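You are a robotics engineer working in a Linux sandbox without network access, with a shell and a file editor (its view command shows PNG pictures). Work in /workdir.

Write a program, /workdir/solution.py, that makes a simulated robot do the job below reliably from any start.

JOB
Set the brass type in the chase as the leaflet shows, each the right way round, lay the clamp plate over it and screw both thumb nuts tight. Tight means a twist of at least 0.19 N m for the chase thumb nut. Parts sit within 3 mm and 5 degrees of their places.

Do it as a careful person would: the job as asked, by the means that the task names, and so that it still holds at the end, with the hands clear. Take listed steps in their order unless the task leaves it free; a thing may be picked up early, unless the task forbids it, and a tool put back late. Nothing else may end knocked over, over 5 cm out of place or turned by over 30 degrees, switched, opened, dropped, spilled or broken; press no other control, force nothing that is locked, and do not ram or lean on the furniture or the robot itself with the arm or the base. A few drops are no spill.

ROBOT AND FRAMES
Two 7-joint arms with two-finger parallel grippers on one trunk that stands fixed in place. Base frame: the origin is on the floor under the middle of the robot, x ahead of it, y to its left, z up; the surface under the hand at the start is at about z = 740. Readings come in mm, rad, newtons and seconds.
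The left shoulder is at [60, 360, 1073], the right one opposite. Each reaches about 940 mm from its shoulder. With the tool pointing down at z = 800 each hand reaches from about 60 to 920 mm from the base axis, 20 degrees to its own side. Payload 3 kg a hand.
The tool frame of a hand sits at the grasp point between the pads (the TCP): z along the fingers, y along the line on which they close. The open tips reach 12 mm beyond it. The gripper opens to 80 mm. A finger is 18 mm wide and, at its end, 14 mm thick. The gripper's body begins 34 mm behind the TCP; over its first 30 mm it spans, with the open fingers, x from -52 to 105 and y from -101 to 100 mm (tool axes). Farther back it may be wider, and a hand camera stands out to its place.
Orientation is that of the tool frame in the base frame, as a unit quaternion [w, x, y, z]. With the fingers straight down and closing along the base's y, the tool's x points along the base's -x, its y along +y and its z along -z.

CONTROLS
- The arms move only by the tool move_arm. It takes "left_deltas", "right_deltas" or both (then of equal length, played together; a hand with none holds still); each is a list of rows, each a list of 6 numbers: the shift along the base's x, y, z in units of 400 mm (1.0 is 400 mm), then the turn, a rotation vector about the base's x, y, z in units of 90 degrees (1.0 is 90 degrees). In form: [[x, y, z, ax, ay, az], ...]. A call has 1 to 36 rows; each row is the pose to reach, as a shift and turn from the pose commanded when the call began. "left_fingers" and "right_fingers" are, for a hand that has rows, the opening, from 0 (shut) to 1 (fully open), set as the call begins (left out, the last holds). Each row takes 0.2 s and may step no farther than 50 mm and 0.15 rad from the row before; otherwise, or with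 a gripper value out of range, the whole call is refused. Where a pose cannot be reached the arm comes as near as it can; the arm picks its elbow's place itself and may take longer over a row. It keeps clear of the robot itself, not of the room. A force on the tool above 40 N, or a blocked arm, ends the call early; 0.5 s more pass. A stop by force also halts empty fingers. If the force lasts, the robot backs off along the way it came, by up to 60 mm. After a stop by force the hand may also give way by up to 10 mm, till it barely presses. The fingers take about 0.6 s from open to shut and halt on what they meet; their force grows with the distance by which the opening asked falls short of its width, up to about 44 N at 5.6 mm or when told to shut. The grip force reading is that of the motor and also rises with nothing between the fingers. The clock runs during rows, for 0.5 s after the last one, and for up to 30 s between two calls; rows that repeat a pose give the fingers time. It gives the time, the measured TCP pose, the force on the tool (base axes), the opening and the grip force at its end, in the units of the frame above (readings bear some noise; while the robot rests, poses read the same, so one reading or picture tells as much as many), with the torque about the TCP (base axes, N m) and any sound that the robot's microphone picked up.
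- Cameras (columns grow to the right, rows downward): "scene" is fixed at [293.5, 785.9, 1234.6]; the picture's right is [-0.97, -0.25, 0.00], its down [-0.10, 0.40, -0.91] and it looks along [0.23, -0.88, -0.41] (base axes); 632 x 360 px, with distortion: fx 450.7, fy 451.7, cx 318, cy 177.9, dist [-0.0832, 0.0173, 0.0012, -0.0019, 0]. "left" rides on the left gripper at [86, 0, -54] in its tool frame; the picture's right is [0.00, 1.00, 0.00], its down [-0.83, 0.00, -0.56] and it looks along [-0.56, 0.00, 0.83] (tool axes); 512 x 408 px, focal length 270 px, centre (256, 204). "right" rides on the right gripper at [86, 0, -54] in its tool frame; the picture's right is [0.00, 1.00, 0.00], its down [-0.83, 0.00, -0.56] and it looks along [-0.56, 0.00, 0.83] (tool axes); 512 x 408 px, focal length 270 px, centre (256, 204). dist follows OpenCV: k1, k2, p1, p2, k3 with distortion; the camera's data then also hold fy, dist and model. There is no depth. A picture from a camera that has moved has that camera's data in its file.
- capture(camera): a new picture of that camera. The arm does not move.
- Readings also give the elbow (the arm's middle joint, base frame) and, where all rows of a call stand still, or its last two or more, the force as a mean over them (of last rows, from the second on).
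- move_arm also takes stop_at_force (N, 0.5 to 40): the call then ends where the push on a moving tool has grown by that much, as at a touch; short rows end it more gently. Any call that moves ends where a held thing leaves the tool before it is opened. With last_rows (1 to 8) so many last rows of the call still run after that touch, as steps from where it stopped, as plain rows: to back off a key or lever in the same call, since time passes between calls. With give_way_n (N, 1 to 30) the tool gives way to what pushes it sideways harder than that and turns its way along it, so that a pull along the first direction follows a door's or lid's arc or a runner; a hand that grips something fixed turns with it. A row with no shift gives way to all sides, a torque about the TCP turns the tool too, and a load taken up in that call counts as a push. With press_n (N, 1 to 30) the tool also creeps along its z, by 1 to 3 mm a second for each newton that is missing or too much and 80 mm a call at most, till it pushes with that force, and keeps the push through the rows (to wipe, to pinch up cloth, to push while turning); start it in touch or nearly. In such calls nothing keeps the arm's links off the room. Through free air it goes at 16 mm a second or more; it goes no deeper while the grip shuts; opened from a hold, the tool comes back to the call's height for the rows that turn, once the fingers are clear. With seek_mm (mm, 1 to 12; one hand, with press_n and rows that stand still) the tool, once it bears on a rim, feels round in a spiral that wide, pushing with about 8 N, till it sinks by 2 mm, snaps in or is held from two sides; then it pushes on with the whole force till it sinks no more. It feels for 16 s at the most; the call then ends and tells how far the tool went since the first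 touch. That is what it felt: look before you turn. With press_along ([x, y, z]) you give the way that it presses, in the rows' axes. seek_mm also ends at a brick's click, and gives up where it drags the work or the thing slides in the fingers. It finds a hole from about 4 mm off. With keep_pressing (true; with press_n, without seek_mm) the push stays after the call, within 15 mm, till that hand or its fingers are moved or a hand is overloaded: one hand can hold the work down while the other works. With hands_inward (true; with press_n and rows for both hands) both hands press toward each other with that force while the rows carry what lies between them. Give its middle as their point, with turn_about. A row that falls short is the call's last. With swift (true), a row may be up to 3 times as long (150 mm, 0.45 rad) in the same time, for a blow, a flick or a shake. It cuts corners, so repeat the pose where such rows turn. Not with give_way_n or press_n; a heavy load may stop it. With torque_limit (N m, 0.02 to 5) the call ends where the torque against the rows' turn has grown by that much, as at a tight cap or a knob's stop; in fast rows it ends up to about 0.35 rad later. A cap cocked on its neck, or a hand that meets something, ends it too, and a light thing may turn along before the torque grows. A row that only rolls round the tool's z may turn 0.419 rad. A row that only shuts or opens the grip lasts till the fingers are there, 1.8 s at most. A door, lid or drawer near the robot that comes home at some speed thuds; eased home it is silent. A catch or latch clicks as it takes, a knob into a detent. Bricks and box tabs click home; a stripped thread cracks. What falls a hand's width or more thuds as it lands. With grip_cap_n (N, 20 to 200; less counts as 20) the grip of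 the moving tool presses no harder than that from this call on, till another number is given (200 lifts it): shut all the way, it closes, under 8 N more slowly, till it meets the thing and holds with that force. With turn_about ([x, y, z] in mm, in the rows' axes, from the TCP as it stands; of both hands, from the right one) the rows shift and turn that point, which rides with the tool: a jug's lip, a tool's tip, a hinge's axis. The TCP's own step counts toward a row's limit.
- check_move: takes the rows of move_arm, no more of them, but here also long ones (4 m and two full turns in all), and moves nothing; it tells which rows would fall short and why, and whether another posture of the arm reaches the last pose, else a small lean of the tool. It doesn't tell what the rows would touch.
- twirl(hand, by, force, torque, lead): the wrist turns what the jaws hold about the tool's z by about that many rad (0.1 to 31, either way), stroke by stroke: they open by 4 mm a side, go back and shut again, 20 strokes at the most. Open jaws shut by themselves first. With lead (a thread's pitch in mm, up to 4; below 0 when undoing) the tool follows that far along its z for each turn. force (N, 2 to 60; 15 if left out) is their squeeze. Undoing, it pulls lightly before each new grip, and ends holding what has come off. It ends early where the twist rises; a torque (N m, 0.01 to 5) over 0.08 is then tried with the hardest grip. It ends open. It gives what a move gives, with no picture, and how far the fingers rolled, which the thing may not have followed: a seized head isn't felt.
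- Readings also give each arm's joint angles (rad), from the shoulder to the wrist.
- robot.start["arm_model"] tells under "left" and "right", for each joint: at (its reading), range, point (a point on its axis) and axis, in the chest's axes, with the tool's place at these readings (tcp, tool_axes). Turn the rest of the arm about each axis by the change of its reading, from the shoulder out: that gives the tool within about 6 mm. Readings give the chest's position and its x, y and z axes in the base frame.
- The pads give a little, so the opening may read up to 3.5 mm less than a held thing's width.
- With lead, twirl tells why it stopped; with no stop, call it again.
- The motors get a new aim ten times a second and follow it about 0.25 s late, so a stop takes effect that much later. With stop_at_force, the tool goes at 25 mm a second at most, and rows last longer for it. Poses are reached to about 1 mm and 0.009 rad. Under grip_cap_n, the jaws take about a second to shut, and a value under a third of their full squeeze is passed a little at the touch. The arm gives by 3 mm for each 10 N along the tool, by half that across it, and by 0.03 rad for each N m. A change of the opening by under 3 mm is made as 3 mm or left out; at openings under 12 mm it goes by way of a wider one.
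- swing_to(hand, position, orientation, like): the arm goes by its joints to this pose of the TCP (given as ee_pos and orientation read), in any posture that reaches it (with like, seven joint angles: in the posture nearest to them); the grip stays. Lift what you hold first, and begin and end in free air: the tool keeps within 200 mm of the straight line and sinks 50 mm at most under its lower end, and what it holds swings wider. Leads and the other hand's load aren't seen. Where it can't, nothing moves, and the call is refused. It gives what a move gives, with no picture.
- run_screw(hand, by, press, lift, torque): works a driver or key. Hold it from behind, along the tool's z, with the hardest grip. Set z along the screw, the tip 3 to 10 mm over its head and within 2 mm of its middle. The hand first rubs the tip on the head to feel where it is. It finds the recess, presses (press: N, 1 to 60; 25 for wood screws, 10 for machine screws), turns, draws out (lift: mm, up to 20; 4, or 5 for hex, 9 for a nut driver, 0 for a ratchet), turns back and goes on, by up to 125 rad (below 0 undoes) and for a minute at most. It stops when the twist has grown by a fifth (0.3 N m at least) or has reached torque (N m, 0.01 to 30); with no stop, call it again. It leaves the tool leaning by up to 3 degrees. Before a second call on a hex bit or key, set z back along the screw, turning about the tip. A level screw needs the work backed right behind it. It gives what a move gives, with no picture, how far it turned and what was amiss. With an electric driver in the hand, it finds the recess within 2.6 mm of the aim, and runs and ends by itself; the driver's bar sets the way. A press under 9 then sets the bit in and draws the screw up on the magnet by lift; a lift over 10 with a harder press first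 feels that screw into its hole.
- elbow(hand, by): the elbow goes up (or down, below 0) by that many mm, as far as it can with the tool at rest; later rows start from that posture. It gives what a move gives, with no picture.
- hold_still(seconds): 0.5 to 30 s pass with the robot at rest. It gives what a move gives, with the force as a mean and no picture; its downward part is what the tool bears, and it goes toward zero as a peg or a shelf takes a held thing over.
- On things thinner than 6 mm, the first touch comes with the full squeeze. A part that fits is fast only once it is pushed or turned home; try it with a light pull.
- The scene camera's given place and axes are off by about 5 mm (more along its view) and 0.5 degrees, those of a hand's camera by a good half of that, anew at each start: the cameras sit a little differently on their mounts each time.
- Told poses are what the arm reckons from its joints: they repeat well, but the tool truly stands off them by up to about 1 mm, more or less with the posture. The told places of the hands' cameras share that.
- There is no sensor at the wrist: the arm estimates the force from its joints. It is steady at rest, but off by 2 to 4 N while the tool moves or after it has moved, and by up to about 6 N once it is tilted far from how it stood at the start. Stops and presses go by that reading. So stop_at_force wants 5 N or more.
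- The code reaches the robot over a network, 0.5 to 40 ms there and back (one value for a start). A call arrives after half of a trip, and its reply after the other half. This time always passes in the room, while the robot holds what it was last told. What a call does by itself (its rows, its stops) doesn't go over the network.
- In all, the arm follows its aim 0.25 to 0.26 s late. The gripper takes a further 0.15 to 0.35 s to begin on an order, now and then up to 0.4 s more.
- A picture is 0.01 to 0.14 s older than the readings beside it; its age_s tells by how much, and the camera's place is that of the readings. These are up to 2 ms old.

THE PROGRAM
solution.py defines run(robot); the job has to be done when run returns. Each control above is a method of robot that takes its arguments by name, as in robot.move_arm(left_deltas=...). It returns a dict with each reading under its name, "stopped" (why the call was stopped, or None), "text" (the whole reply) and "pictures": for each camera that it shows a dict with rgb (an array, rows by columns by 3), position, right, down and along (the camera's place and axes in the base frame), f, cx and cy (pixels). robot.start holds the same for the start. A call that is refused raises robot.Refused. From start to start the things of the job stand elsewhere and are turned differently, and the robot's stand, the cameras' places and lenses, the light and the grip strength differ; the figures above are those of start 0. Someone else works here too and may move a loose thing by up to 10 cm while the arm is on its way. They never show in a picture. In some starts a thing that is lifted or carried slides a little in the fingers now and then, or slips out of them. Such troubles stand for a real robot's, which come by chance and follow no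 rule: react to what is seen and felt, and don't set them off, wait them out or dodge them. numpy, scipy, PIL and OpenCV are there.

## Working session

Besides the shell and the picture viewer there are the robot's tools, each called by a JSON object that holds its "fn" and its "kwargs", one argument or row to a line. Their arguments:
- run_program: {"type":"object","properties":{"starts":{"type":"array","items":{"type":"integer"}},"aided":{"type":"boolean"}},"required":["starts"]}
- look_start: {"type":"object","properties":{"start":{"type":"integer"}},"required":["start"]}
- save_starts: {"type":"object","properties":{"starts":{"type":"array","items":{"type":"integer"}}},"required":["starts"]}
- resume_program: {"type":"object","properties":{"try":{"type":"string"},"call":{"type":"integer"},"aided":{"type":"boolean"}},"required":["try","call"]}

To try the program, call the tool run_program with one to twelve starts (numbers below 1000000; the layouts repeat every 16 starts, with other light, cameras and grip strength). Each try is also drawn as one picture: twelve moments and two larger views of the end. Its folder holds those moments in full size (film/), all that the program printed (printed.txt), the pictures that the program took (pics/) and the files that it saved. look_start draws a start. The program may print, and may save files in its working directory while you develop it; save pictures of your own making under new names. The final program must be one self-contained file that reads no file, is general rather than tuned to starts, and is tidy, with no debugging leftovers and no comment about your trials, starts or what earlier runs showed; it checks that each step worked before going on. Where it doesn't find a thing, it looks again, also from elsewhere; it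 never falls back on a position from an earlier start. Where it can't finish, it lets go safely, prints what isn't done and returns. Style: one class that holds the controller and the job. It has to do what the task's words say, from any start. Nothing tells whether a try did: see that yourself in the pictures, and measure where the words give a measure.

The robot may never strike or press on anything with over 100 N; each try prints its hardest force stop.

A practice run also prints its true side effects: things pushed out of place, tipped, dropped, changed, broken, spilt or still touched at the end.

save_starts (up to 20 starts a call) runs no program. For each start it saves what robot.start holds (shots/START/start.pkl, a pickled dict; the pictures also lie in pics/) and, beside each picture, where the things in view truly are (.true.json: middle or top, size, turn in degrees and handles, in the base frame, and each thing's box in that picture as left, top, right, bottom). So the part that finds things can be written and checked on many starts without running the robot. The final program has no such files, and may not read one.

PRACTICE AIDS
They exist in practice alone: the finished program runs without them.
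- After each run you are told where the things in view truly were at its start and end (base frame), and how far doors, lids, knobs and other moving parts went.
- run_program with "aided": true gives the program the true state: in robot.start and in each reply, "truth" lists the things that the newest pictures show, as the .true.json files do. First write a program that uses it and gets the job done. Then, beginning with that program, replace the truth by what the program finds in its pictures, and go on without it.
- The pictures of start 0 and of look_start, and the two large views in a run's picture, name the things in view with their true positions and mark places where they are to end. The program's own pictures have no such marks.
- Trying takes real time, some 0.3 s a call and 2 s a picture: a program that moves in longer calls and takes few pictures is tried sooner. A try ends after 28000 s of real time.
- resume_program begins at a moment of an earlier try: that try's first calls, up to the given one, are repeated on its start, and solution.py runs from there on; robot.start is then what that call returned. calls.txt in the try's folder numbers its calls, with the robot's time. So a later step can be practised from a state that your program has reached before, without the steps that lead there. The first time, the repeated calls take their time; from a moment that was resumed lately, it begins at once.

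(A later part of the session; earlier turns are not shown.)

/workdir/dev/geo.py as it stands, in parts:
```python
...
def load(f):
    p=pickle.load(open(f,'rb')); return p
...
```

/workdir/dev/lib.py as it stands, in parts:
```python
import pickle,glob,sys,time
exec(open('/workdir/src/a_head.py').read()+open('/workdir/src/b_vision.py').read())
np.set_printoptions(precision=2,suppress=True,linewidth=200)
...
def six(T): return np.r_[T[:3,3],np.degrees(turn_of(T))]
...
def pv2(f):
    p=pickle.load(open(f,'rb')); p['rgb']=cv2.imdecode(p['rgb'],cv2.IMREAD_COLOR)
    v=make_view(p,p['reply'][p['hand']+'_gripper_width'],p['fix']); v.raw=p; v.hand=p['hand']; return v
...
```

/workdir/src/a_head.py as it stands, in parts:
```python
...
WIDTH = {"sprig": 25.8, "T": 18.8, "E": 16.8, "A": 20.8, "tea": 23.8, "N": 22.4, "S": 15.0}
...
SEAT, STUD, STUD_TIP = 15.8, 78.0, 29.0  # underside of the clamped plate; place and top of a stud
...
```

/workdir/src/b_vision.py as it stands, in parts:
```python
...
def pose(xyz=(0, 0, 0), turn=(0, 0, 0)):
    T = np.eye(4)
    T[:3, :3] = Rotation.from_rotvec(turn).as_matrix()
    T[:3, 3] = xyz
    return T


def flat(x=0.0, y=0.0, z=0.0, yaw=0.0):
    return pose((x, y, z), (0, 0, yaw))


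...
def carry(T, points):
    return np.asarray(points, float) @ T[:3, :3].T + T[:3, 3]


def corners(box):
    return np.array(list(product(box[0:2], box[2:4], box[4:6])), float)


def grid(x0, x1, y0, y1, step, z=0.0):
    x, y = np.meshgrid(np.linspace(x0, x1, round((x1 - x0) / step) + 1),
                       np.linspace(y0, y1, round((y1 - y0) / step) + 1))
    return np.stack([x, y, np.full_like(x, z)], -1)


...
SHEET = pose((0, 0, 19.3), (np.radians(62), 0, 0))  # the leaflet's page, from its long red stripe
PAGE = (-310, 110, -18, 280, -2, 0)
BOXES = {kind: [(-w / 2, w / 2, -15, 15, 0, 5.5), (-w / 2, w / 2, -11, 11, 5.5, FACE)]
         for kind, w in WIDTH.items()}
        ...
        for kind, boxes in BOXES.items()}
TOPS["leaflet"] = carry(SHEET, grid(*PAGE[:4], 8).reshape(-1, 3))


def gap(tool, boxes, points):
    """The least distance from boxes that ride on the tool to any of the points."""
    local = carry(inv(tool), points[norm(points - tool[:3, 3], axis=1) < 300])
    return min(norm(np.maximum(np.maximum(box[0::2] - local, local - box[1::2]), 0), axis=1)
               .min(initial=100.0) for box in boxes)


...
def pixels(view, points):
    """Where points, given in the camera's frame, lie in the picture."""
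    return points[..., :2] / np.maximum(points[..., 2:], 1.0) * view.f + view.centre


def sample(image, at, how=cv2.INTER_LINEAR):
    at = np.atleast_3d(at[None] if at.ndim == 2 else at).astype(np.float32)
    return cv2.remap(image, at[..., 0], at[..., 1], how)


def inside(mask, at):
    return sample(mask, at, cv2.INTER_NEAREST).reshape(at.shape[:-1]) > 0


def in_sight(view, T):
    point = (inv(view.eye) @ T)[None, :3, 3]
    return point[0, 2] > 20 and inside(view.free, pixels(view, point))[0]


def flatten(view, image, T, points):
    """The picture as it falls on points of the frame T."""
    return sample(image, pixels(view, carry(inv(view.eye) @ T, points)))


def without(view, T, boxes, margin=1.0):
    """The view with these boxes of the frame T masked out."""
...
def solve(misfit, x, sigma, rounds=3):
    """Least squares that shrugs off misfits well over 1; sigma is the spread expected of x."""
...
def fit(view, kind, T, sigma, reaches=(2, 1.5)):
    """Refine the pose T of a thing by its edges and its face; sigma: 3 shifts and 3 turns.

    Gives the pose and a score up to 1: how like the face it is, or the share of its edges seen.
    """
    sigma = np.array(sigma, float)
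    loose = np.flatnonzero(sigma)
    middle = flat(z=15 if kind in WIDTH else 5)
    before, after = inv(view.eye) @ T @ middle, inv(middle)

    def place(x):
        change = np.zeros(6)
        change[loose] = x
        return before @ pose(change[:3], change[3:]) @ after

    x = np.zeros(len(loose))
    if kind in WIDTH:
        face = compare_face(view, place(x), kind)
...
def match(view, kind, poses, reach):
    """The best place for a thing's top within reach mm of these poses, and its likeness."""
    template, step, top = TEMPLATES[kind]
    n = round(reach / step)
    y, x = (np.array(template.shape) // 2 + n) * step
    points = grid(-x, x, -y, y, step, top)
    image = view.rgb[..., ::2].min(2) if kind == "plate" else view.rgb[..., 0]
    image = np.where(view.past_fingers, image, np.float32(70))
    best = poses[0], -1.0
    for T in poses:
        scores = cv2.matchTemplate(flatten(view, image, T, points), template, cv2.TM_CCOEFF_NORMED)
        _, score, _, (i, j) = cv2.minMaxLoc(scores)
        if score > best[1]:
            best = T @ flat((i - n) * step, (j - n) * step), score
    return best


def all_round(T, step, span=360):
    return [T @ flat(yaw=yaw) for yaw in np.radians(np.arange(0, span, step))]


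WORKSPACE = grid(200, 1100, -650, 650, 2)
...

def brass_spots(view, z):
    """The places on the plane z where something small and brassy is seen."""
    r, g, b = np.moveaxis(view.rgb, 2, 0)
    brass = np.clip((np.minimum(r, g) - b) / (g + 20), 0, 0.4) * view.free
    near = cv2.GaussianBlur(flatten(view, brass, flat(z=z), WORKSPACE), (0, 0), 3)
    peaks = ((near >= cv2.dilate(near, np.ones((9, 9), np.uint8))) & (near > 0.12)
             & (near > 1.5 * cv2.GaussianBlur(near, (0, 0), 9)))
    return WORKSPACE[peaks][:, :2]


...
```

View /tmp/a.png

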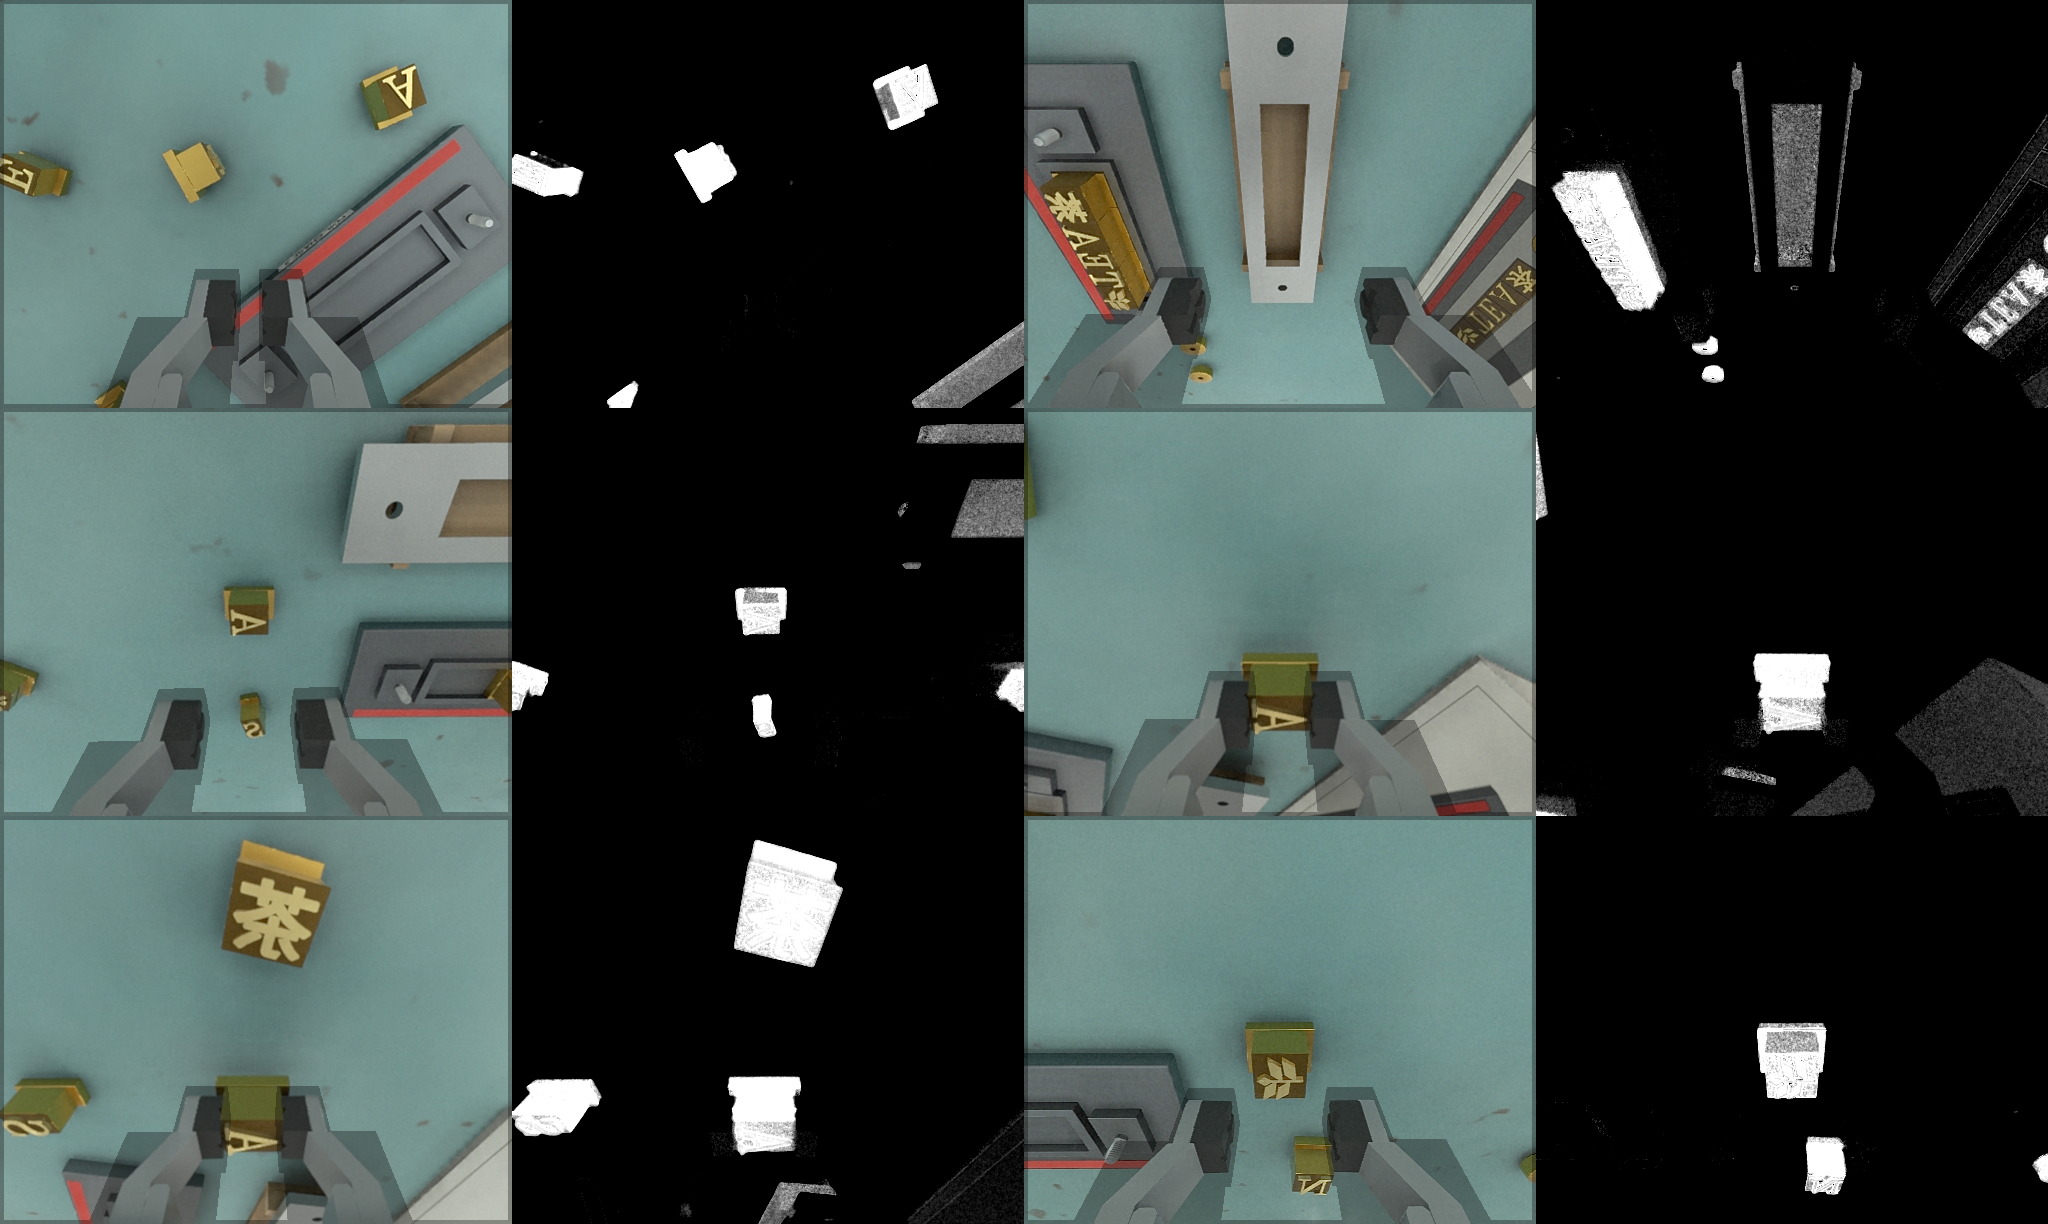

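```bash
cd /workdir && cp -r src src_v16 && python3 - <<'E'
import re
p='src/b_vision.py'; s=open(p).read()
s=s.replace('''TOPS["leaflet"] = carry(SHEET, grid(*PAGE[:4], 8).reshape(-1, 3))
''','''TOPS["leaflet"] = carry(SHEET, grid(*PAGE[:4], 8).reshape(-1, 3))
SOLIDS = {kind: [corners(box) for box in BOXES[kind]] for kind in WIDTH}  # brass, in convex parts
SOLIDS["nut"] = [np.array([(r * np.cos(a), r * np.sin(a), z) for a in np.arange(16) * np.pi / 8
                           for z in heights]) for r, heights in ((13, (3, 11)), (7, (0, 3)))]


def middle_of(kind):
    return flat(z=15 if kind in WIDTH else 5)
''')
s=s.replace('''    middle = flat(z=15 if kind in WIDTH else 5)
    before, after = inv(view.eye) @ T @ middle, inv(middle)
''','''    before, after = inv(view.eye) @ T @ middle_of(kind), inv(middle_of(kind))
''')
s=s.replace('''    image = np.where(view.past_fingers, image, np.float32(70))
    best = poses[0], -1.0
    for T in poses:
        scores = cv2.matchTemplate(flatten(view, image, T, points), template, cv2.TM_CCOEFF_NORMED)
''','''    image = (image - 70) * view.past_fingers
    grain = np.float32(np.indices(points.shape[:2]).sum(0) % 2 * 6)  # so that no patch is blank
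    best = poses[0], -1.0
    for T in poses:
        scores = cv2.matchTemplate(flatten(view, image, T, points) + grain, template,
                                   cv2.TM_CCOEFF_NORMED)
''')
s=s.replace('''def brass_spots(view, z):
    """The places on the plane z where something small and brassy is seen."""
    r, g, b = np.moveaxis(view.rgb, 2, 0)
    brass = np.clip((np.minimum(r, g) - b) / (g + 20), 0, 0.4) * view.free
    near = cv2.GaussianBlur(flatten(view, brass, flat(z=z), WORKSPACE), (0, 0), 3)
    peaks = ((near >= cv2.dilate(near, np.ones((9, 9), np.uint8))) & (near > 0.12)
''','''def brass(view):
    """How surely each pixel shows brass, from 0 to 1."""
    r, g, b = np.moveaxis(view.rgb, 2, 0)
    yellow = (g - b - np.maximum(0.7 * (r - g), 1.2 * (g - r))) / (g + 20)
    return np.clip((yellow - 0.13) / 0.1, 0, 1) * view.free


def brass_spots(view, z):
    """The places on the plane z where something small and brassy is seen."""
    near = cv2.GaussianBlur(flatten(view, brass(view), flat(z=z), WORKSPACE), (0, 0), 3)
    peaks = ((near >= cv2.dilate(near, np.ones((9, 9), np.uint8))) & (near > 0.3)
''')
s+='''

def find_plate(view, table):
    """The likeliest pose of the plate, which may lie on its rest or anyhow, and its score."""
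    eye, along = view.eye[:3, 3], view.eye[:3, 2]
    below = eye + along * (table + 18 - eye[2]) / along[2]
    T, _ = match(view, "plate", all_round(flat(*below), 5, 180), 270)
    reaches = (8, 6, 4, 2, 1.5)
    best = fit(view, "plate", T, (5, 5, 6, 0, 0, 0.06), reaches)
    for rise, roll in product((0, -15, 15), (0, -0.3, 0.3)):
        if best[1] < 0.85:
            guess = flat(*(T[:3, 3] - eye) * rise / (T[2, 3] - eye[2])) @ T @ pose(turn=(roll, 0, 0))
            other = fit(view, "plate", guess, (5, 5, 8, 0.2, 0.1, 0.06), reaches)
            best = other if other[1] > best[1] + 0.03 else best
    return best


def shadow(view, solids, at):
    """How far the pixels at are covered by convex solids, given in the camera's frame."""
    depth = -np.inf
    for solid in solids:
        points = pixels(view, solid)
        hull = points[cv2.convexHull(np.float32(points), returnPoints=False).ravel()]
        inward = (np.roll(hull, -1, 0) - hull)[:, ::-1] * (-1, 1)
        inward /= norm(inward, axis=1, keepdims=True)
        depth = np.maximum(depth, (at @ inward.T - (hull * inward).sum(1)).min(1))
    return np.clip(0.5 + depth / 5, 0, 1)


def fit_fallen(views, kind, near):
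    """The pose of a brass thing that lies any way up near a point, by its outline in the views.

    Gives the pose and a score up to 1: how well the outlines agree.
    """
    masks = [brass(view) for view in views]
    spots = np.vstack([grid(-24, 24, -24, 24, 3, z).reshape(-1, 3) for z in range(-9, 30, 3)]) + near
    votes = sum(sample(cv2.GaussianBlur(mask, (0, 0), 12), pixels(view, carry(inv(view.eye), spots)))
                for view, mask in zip(views, masks))
    centre, middle = spots[votes.argmax()], flat(z=0.7 * middle_of(kind)[2, 3] + 2 * (kind == "nut"))
    patches = []
    for view, mask in zip(views, masks):
        at = pixels(view, carry(inv(view.eye), centre)) + grid(-45, 45, -45, 45, 2.5)[..., :2]
        at = at[inside(view.free, at)]
        if len(at):
            patches.append((view, inv(view.eye), at, sample(cv2.GaussianBlur(mask, (0, 0), 1.5), at)[0]))
    solids = [carry(inv(middle), solid) for solid in SOLIDS[kind]]

    def misfit(T):
        return np.concatenate([shadow(view, [carry(back @ T, solid) for solid in solids], at) - seen
                               for view, back, at, seen in patches])

    def refine(T):
        x = solve(lambda x: misfit(T @ pose(x[:3], x[3:])), np.zeros(6),
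                  np.array([3, 3, 3, 0.2, 0.2, 0.2]), rounds=7)
        return T @ pose(x[:3], x[3:])

    def best(poses, count):
        return sorted(poses, key=lambda T: norm(misfit(T)))[:count]

    seeds = best([pose(centre, turn) for turn in Rotation.random(200, random_state=0).as_rotvec()], 3)
    T, = best(map(refine, seeds), 1)
    sides = [T @ pose(turn=turn) for turn in Rotation.create_group("O").as_rotvec()]
    T, = best(map(refine, best(sides, 24)[::2]), 1)
    area = sum(seen.sum() for *_, seen in patches)
    return T @ inv(middle), 1 - norm(misfit(T)) ** 2 / max(area, 50)
'''
open(p,'w').write(s)
E
cat > dev/f4.py <<'E'
exec(open('dev/lib.py').read())
for s in range(6):
    for n in range(1,19):
        v=pv2(f'runs/016_start{s}/v{n:03d}.pkl'); r=v.raw
        last=pickle.load(open(f'runs/016_start{s}/v019.pkl','rb'))
        v.eye=v.told@(last['fix'] if last['hand']==v.hand else np.eye(4))
        w=without(v,last['things']['leaflet']@SHEET,[PAGE],8)
        t=time.time(); T,sc=find_plate(w,740); t=time.time()-t
        tr=[x for x in r['truth'] if 'plate' in x['name']]
        if sc>.5 or n<9: print(s,n,v.hand,f'{sc:.2f} {t:.1f}s',six(T),all(in_sight(w, T @ flat(x)) for x in (-STUD, STUD)),tr[0]['centre'] if tr else None)
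E
python3 dev/f4.py
```

```text
0 1 right 1.00 0.1s [758.17 -10.39 759.73  -0.    -0.    90.21] True [760.0, -10.0, 761.0]
0 2 left 0.06 0.2s [687.86 543.98 762.16 -23.56   0.28  24.48] True [760.0, -10.0, 761.0]
0 3 left 0.17 0.2s [275.09 390.78 759.05  -0.    -0.    89.62] True [760.0, -10.0, 761.0]
0 4 left 1.00 0.1s [758.64 -12.1  759.56   0.12  -0.43  90.16] False [760.0, -10.0, 761.0]
0 5 left 1.00 0.1s [761.16 -15.14 755.81   0.     0.    89.89] True [760.0, -10.0, 761.0]
0 6 right 0.20 0.2s [ 274.52 -394.62  765.71    0.     -0.     90.21] True [760.0, -10.0, 761.0]
0 7 right 0.99 0.1s [756.57 -13.09 763.43  -0.    -0.    90.1 ] False [760.0, -10.0, 761.0]
0 8 right 0.98 0.1s [758.43 -10.2  759.58  -0.    -0.    89.84] True [760.0, -10.0, 761.0]
0 9 right 0.99 0.1s [757.93  -9.89 759.81  -0.     0.    89.97] False [760.0, -10.0, 761.0]
0 12 right 1.00 0.1s [758.75 -10.45 758.67   0.     0.    89.95] False [760.0, -10.0, 761.0]
0 14 left 0.95 0.1s [764.24 -12.42 755.21   0.    -0.    90.16] False [760.0, -10.0, 761.0]
0 15 left 0.76 0.1s [778.21  -6.94 749.67   8.71  -6.96 116.71] True [760.0, -10.0, 761.0]
0 16 left 1.00 0.1s [757.4  -12.07 755.35  -0.     0.    89.76] False [760.0, -10.0, 761.0]
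1 1 right 0.61 0.3s [708.77 118.41 759.33  -0.     0.    89.92] True [710.0, 140.0, 761.0]
1 2 left 1.00 0.1s [707.6  140.41 754.11  -0.    -0.    89.72] True [710.0, 140.0, 761.0]
1 3 left 1.00 0.1s [708.65 139.75 753.58  -0.    -0.    90.  ] True [710.0, 140.0, 761.0]
1 4 left 1.00 0.1s [707.82 141.12 755.75  -0.    -0.    89.95] True [710.0, 140.0, 761.0]
1 5 left 1.00 0.1s [709.11 140.51 755.01  -0.    -0.    89.72] True [710.0, 140.0, 761.0]
1 6 right 0.17 0.2s [ 461.82 -495.26  781.71    5.08  -34.47  171.64] True [710.0, 140.0, 761.0]
1 7 right 0.10 0.2s [1053.82 -220.44  760.05    0.     -0.    163.78] True [710.0, 140.0, 761.0]
1 8 right 1.00 0.1s [709.3  138.79 758.97  -0.     0.    90.08] True [710.0, 140.0, 761.0]
1 9 right 0.97 0.1s [709.12 139.33 758.67  -0.     0.    90.19] False [710.0, 140.0, 761.0]
1 11 right 1.00 0.1s [709.6  138.83 758.86  -0.     0.    90.  ] True [710.0, 140.0, 761.0]
1 12 right 1.00 0.1s [709.25 139.52 759.24   0.    -0.    90.06] False [710.0, 140.0, 761.0]
1 13 left 1.00 0.1s [709.55 139.96 754.74  -0.    -0.    90.02] False [710.0, 140.0, 761.0]
1 14 left 0.62 0.2s [710.2  140.   754.69   0.    -0.    89.31] True [710.0, 140.0, 761.0]
1 15 left 1.00 0.1s [709.07 141.05 755.13  -0.    -0.    89.8 ] False [710.0, 140.0, 761.0]
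1 16 left 1.00 0.1s [711.62 139.15 754.5   -0.    -0.    89.57] False [710.0, 140.0, 761.0]
2 1 right 1.00 0.1s [708.35  41.76 764.86   0.     0.    90.1 ] True [710.0, 40.0, 761.0]
2 2 left 1.00 0.1s [710.52  40.46 758.5   -0.    -0.    89.99] True [710.0, 40.0, 761.0]
2 3 left 1.00 0.1s [709.95  40.5  759.17  -0.     0.    90.19] False [710.0, 40.0, 761.0]
2 4 left 0.99 0.1s [710.94  40.47 757.71  -0.     0.    90.08] False [710.0, 40.0, 761.0]
2 5 left 1.00 0.1s [710.33  40.07 758.87  -0.     0.    89.97] True [710.0, 40.0, 761.0]
2 6 right 0.03 0.2s [345.79  22.55 760.53  -0.     0.     9.71] True [710.0, 40.0, 761.0]
2 7 right 0.66 0.2s [910.91 -66.38 777.37   7.84   4.34  93.13] False [710.0, 40.0, 761.0]
2 8 right 1.00 0.1s [709.24  41.23 763.39  -0.    -0.    90.25] True [710.0, 40.0, 761.0]
2 9 right 0.93 0.1s [715.06  39.38 759.75  -1.75  -0.17  88.74] False [710.0, 40.0, 761.0]
2 11 right 0.61 0.2s [703.46  -8.66 768.42   3.61   0.17  91.81] False [710.0, 40.0, 761.0]
2 12 right 1.00 0.1s [707.91  38.38 763.26  -0.    -0.    90.11] True [710.0, 40.0, 761.0]
2 14 left 0.98 0.1s [710.03  39.62 758.12  -0.    -0.    89.96] False [710.0, 40.0, 761.0]
2 16 left 0.99 0.1s [709.11  40.12 759.17   0.    -0.    89.95] False [710.0, 40.0, 761.0]
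2 17 left 1.00 0.1s [710.19  40.28 758.3    0.    -0.    90.08] False [710.0, 40.0, 761.0]
3 1 right 0.64 0.2s [863.17 -47.41 757.37  -0.    -0.   174.78] False [760.0, 140.0, 761.0]
3 2 left 1.00 0.1s [754.22 140.07 755.04  -0.    -0.    89.71] True [760.0, 140.0, 761.0]
3 3 left 0.97 0.1s [754.36 139.1  756.21   0.    -0.    89.59] True [760.0, 140.0, 761.0]
3 4 left 0.97 0.1s [754.15 140.65 756.61  -0.    -0.    89.82] True [760.0, 140.0, 761.0]
3 5 left 0.98 0.1s [755.24 139.99 757.6   -0.     0.    89.57] True [760.0, 140.0, 761.0]
3 6 right 0.32 0.2s [ 273.92 -384.38  765.57    1.73   11.25   91.21] True [760.0, 140.0, 761.0]
3 7 right 0.14 0.2s [ 835.28 -589.7   764.36    0.      0.    159.83] True [760.0, 140.0, 761.0]
3 8 right 1.00 0.1s [758.8  140.35 758.13  -0.    -0.    89.94] True [760.0, 140.0, 761.0]
3 11 right 1.00 0.1s [758.45 140.24 757.77   0.     0.    89.89] True [760.0, 140.0, 761.0]
3 12 right 1.00 0.1s [758.44 140.81 758.01   0.     0.    89.99] False [760.0, 140.0, 761.0]
3 13 left 0.99 0.1s [756.77 137.47 755.53   0.    -0.    89.84] True [760.0, 140.0, 761.0]
3 15 left 0.99 0.1s [755.77 141.23 757.54   0.    -0.    89.54] False [760.0, 140.0, 761.0]
3 16 left 0.99 0.1s [759.7  143.21 756.    -0.     0.    89.52] False [760.0, 140.0, 761.0]
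3 18 right 1.00 0.1s [758.32 139.18 758.77   0.     0.    89.98] False [760.0, 140.0, 761.0]
4 1 right 0.32 0.2s [814.14  88.64 789.34  27.5   -5.13  30.18] False [760.0, 140.0, 761.0]
4 2 left 0.99 0.1s [759.65 140.75 760.29  -0.    -0.    89.71] True [760.0, 140.0, 761.0]
4 3 left 0.13 0.2s [273.78 395.16 758.8   -0.    -0.    90.02] True [760.0, 140.0, 761.0]
4 4 left 0.95 0.1s [760.27 139.95 759.73   0.    -0.    89.91] True [760.0, 140.0, 761.0]
4 5 left 0.98 0.1s [760.51 138.55 759.72  -0.    -0.    89.94] True [760.0, 140.0, 761.0]
4 6 right 0.16 0.2s [ 536.26 -515.58  762.87    9.26  -27.5   169.2 ] True [760.0, 140.0, 761.0]
4 7 right 0.00 0.1s [872.81  12.   758.     0.    -0.    95.  ] False [760.0, 140.0, 761.0]
4 8 right 1.00 0.1s [756.26 138.23 763.98  -0.     0.    89.92] True [760.0, 140.0, 761.0]
4 9 right 0.89 0.1s [758.31 137.6  761.63  -0.     0.    89.58] False [760.0, 140.0, 761.0]
4 11 right 1.00 0.1s [761.3  138.76 762.37   0.     0.    89.95] False [760.0, 140.0, 761.0]
4 12 right 1.00 0.1s [757.41 141.48 763.93   0.    -0.    89.87] False [760.0, 140.0, 761.0]
4 13 left 0.97 0.1s [760.87 139.18 758.74  -0.    -0.    90.05] True [760.0, 140.0, 761.0]
4 15 left 1.00 0.1s [760.48 139.3  758.98  -0.    -0.    89.93] False [760.0, 140.0, 761.0]
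4 16 left 0.99 0.1s [760.12 140.4  759.78  -0.    -0.    89.88] False [760.0, 140.0, 761.0]
5 1 right 0.47 0.2s [854.41  19.42 805.45   0.92  20.42 168.77] False [810.0, 140.0, 761.0]
5 2 left 0.97 0.1s [809.35 137.29 757.57  -0.    -0.    90.16] True [810.0, 140.0, 761.0]
5 3 left 0.14 0.2s [345.2  478.38 760.66  -0.     0.    14.06] True [810.0, 140.0, 761.0]
5 4 left 1.00 0.1s [809.29 138.23 758.41  -0.    -0.    90.12] True [810.0, 140.0, 761.0]
5 5 left 1.00 0.1s [811.71 137.89 755.03   0.    -0.    90.14] True [810.0, 140.0, 761.0]
5 6 right 0.32 0.2s [ 282.65 -387.54  764.13   13.44   18.88   88.98] True [810.0, 140.0, 761.0]
5 7 right 0.16 0.2s [ 856.55 -603.13  747.     -0.44   34.68  157.14] True [810.0, 140.0, 761.0]
5 8 right 1.00 0.1s [810.75 139.45 760.51  -0.    -0.    89.8 ] True [810.0, 140.0, 761.0]
5 9 right 0.97 0.1s [810.53 140.05 759.86  -0.    -0.    89.95] False [810.0, 140.0, 761.0]
5 11 right 1.00 0.1s [810.96 139.67 759.8    0.     0.    89.84] False [810.0, 140.0, 761.0]
5 13 left 1.00 0.1s [811.38 139.82 756.62  -0.    -0.    90.07] True [810.0, 140.0, 761.0]
5 14 left 0.82 0.2s [810.31 137.65 756.56   0.     0.    90.4 ] True [810.0, 140.0, 761.0]
5 15 left 1.00 0.1s [808.82 139.17 755.75  -0.     0.    89.91] False [810.0, 140.0, 761.0]
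```

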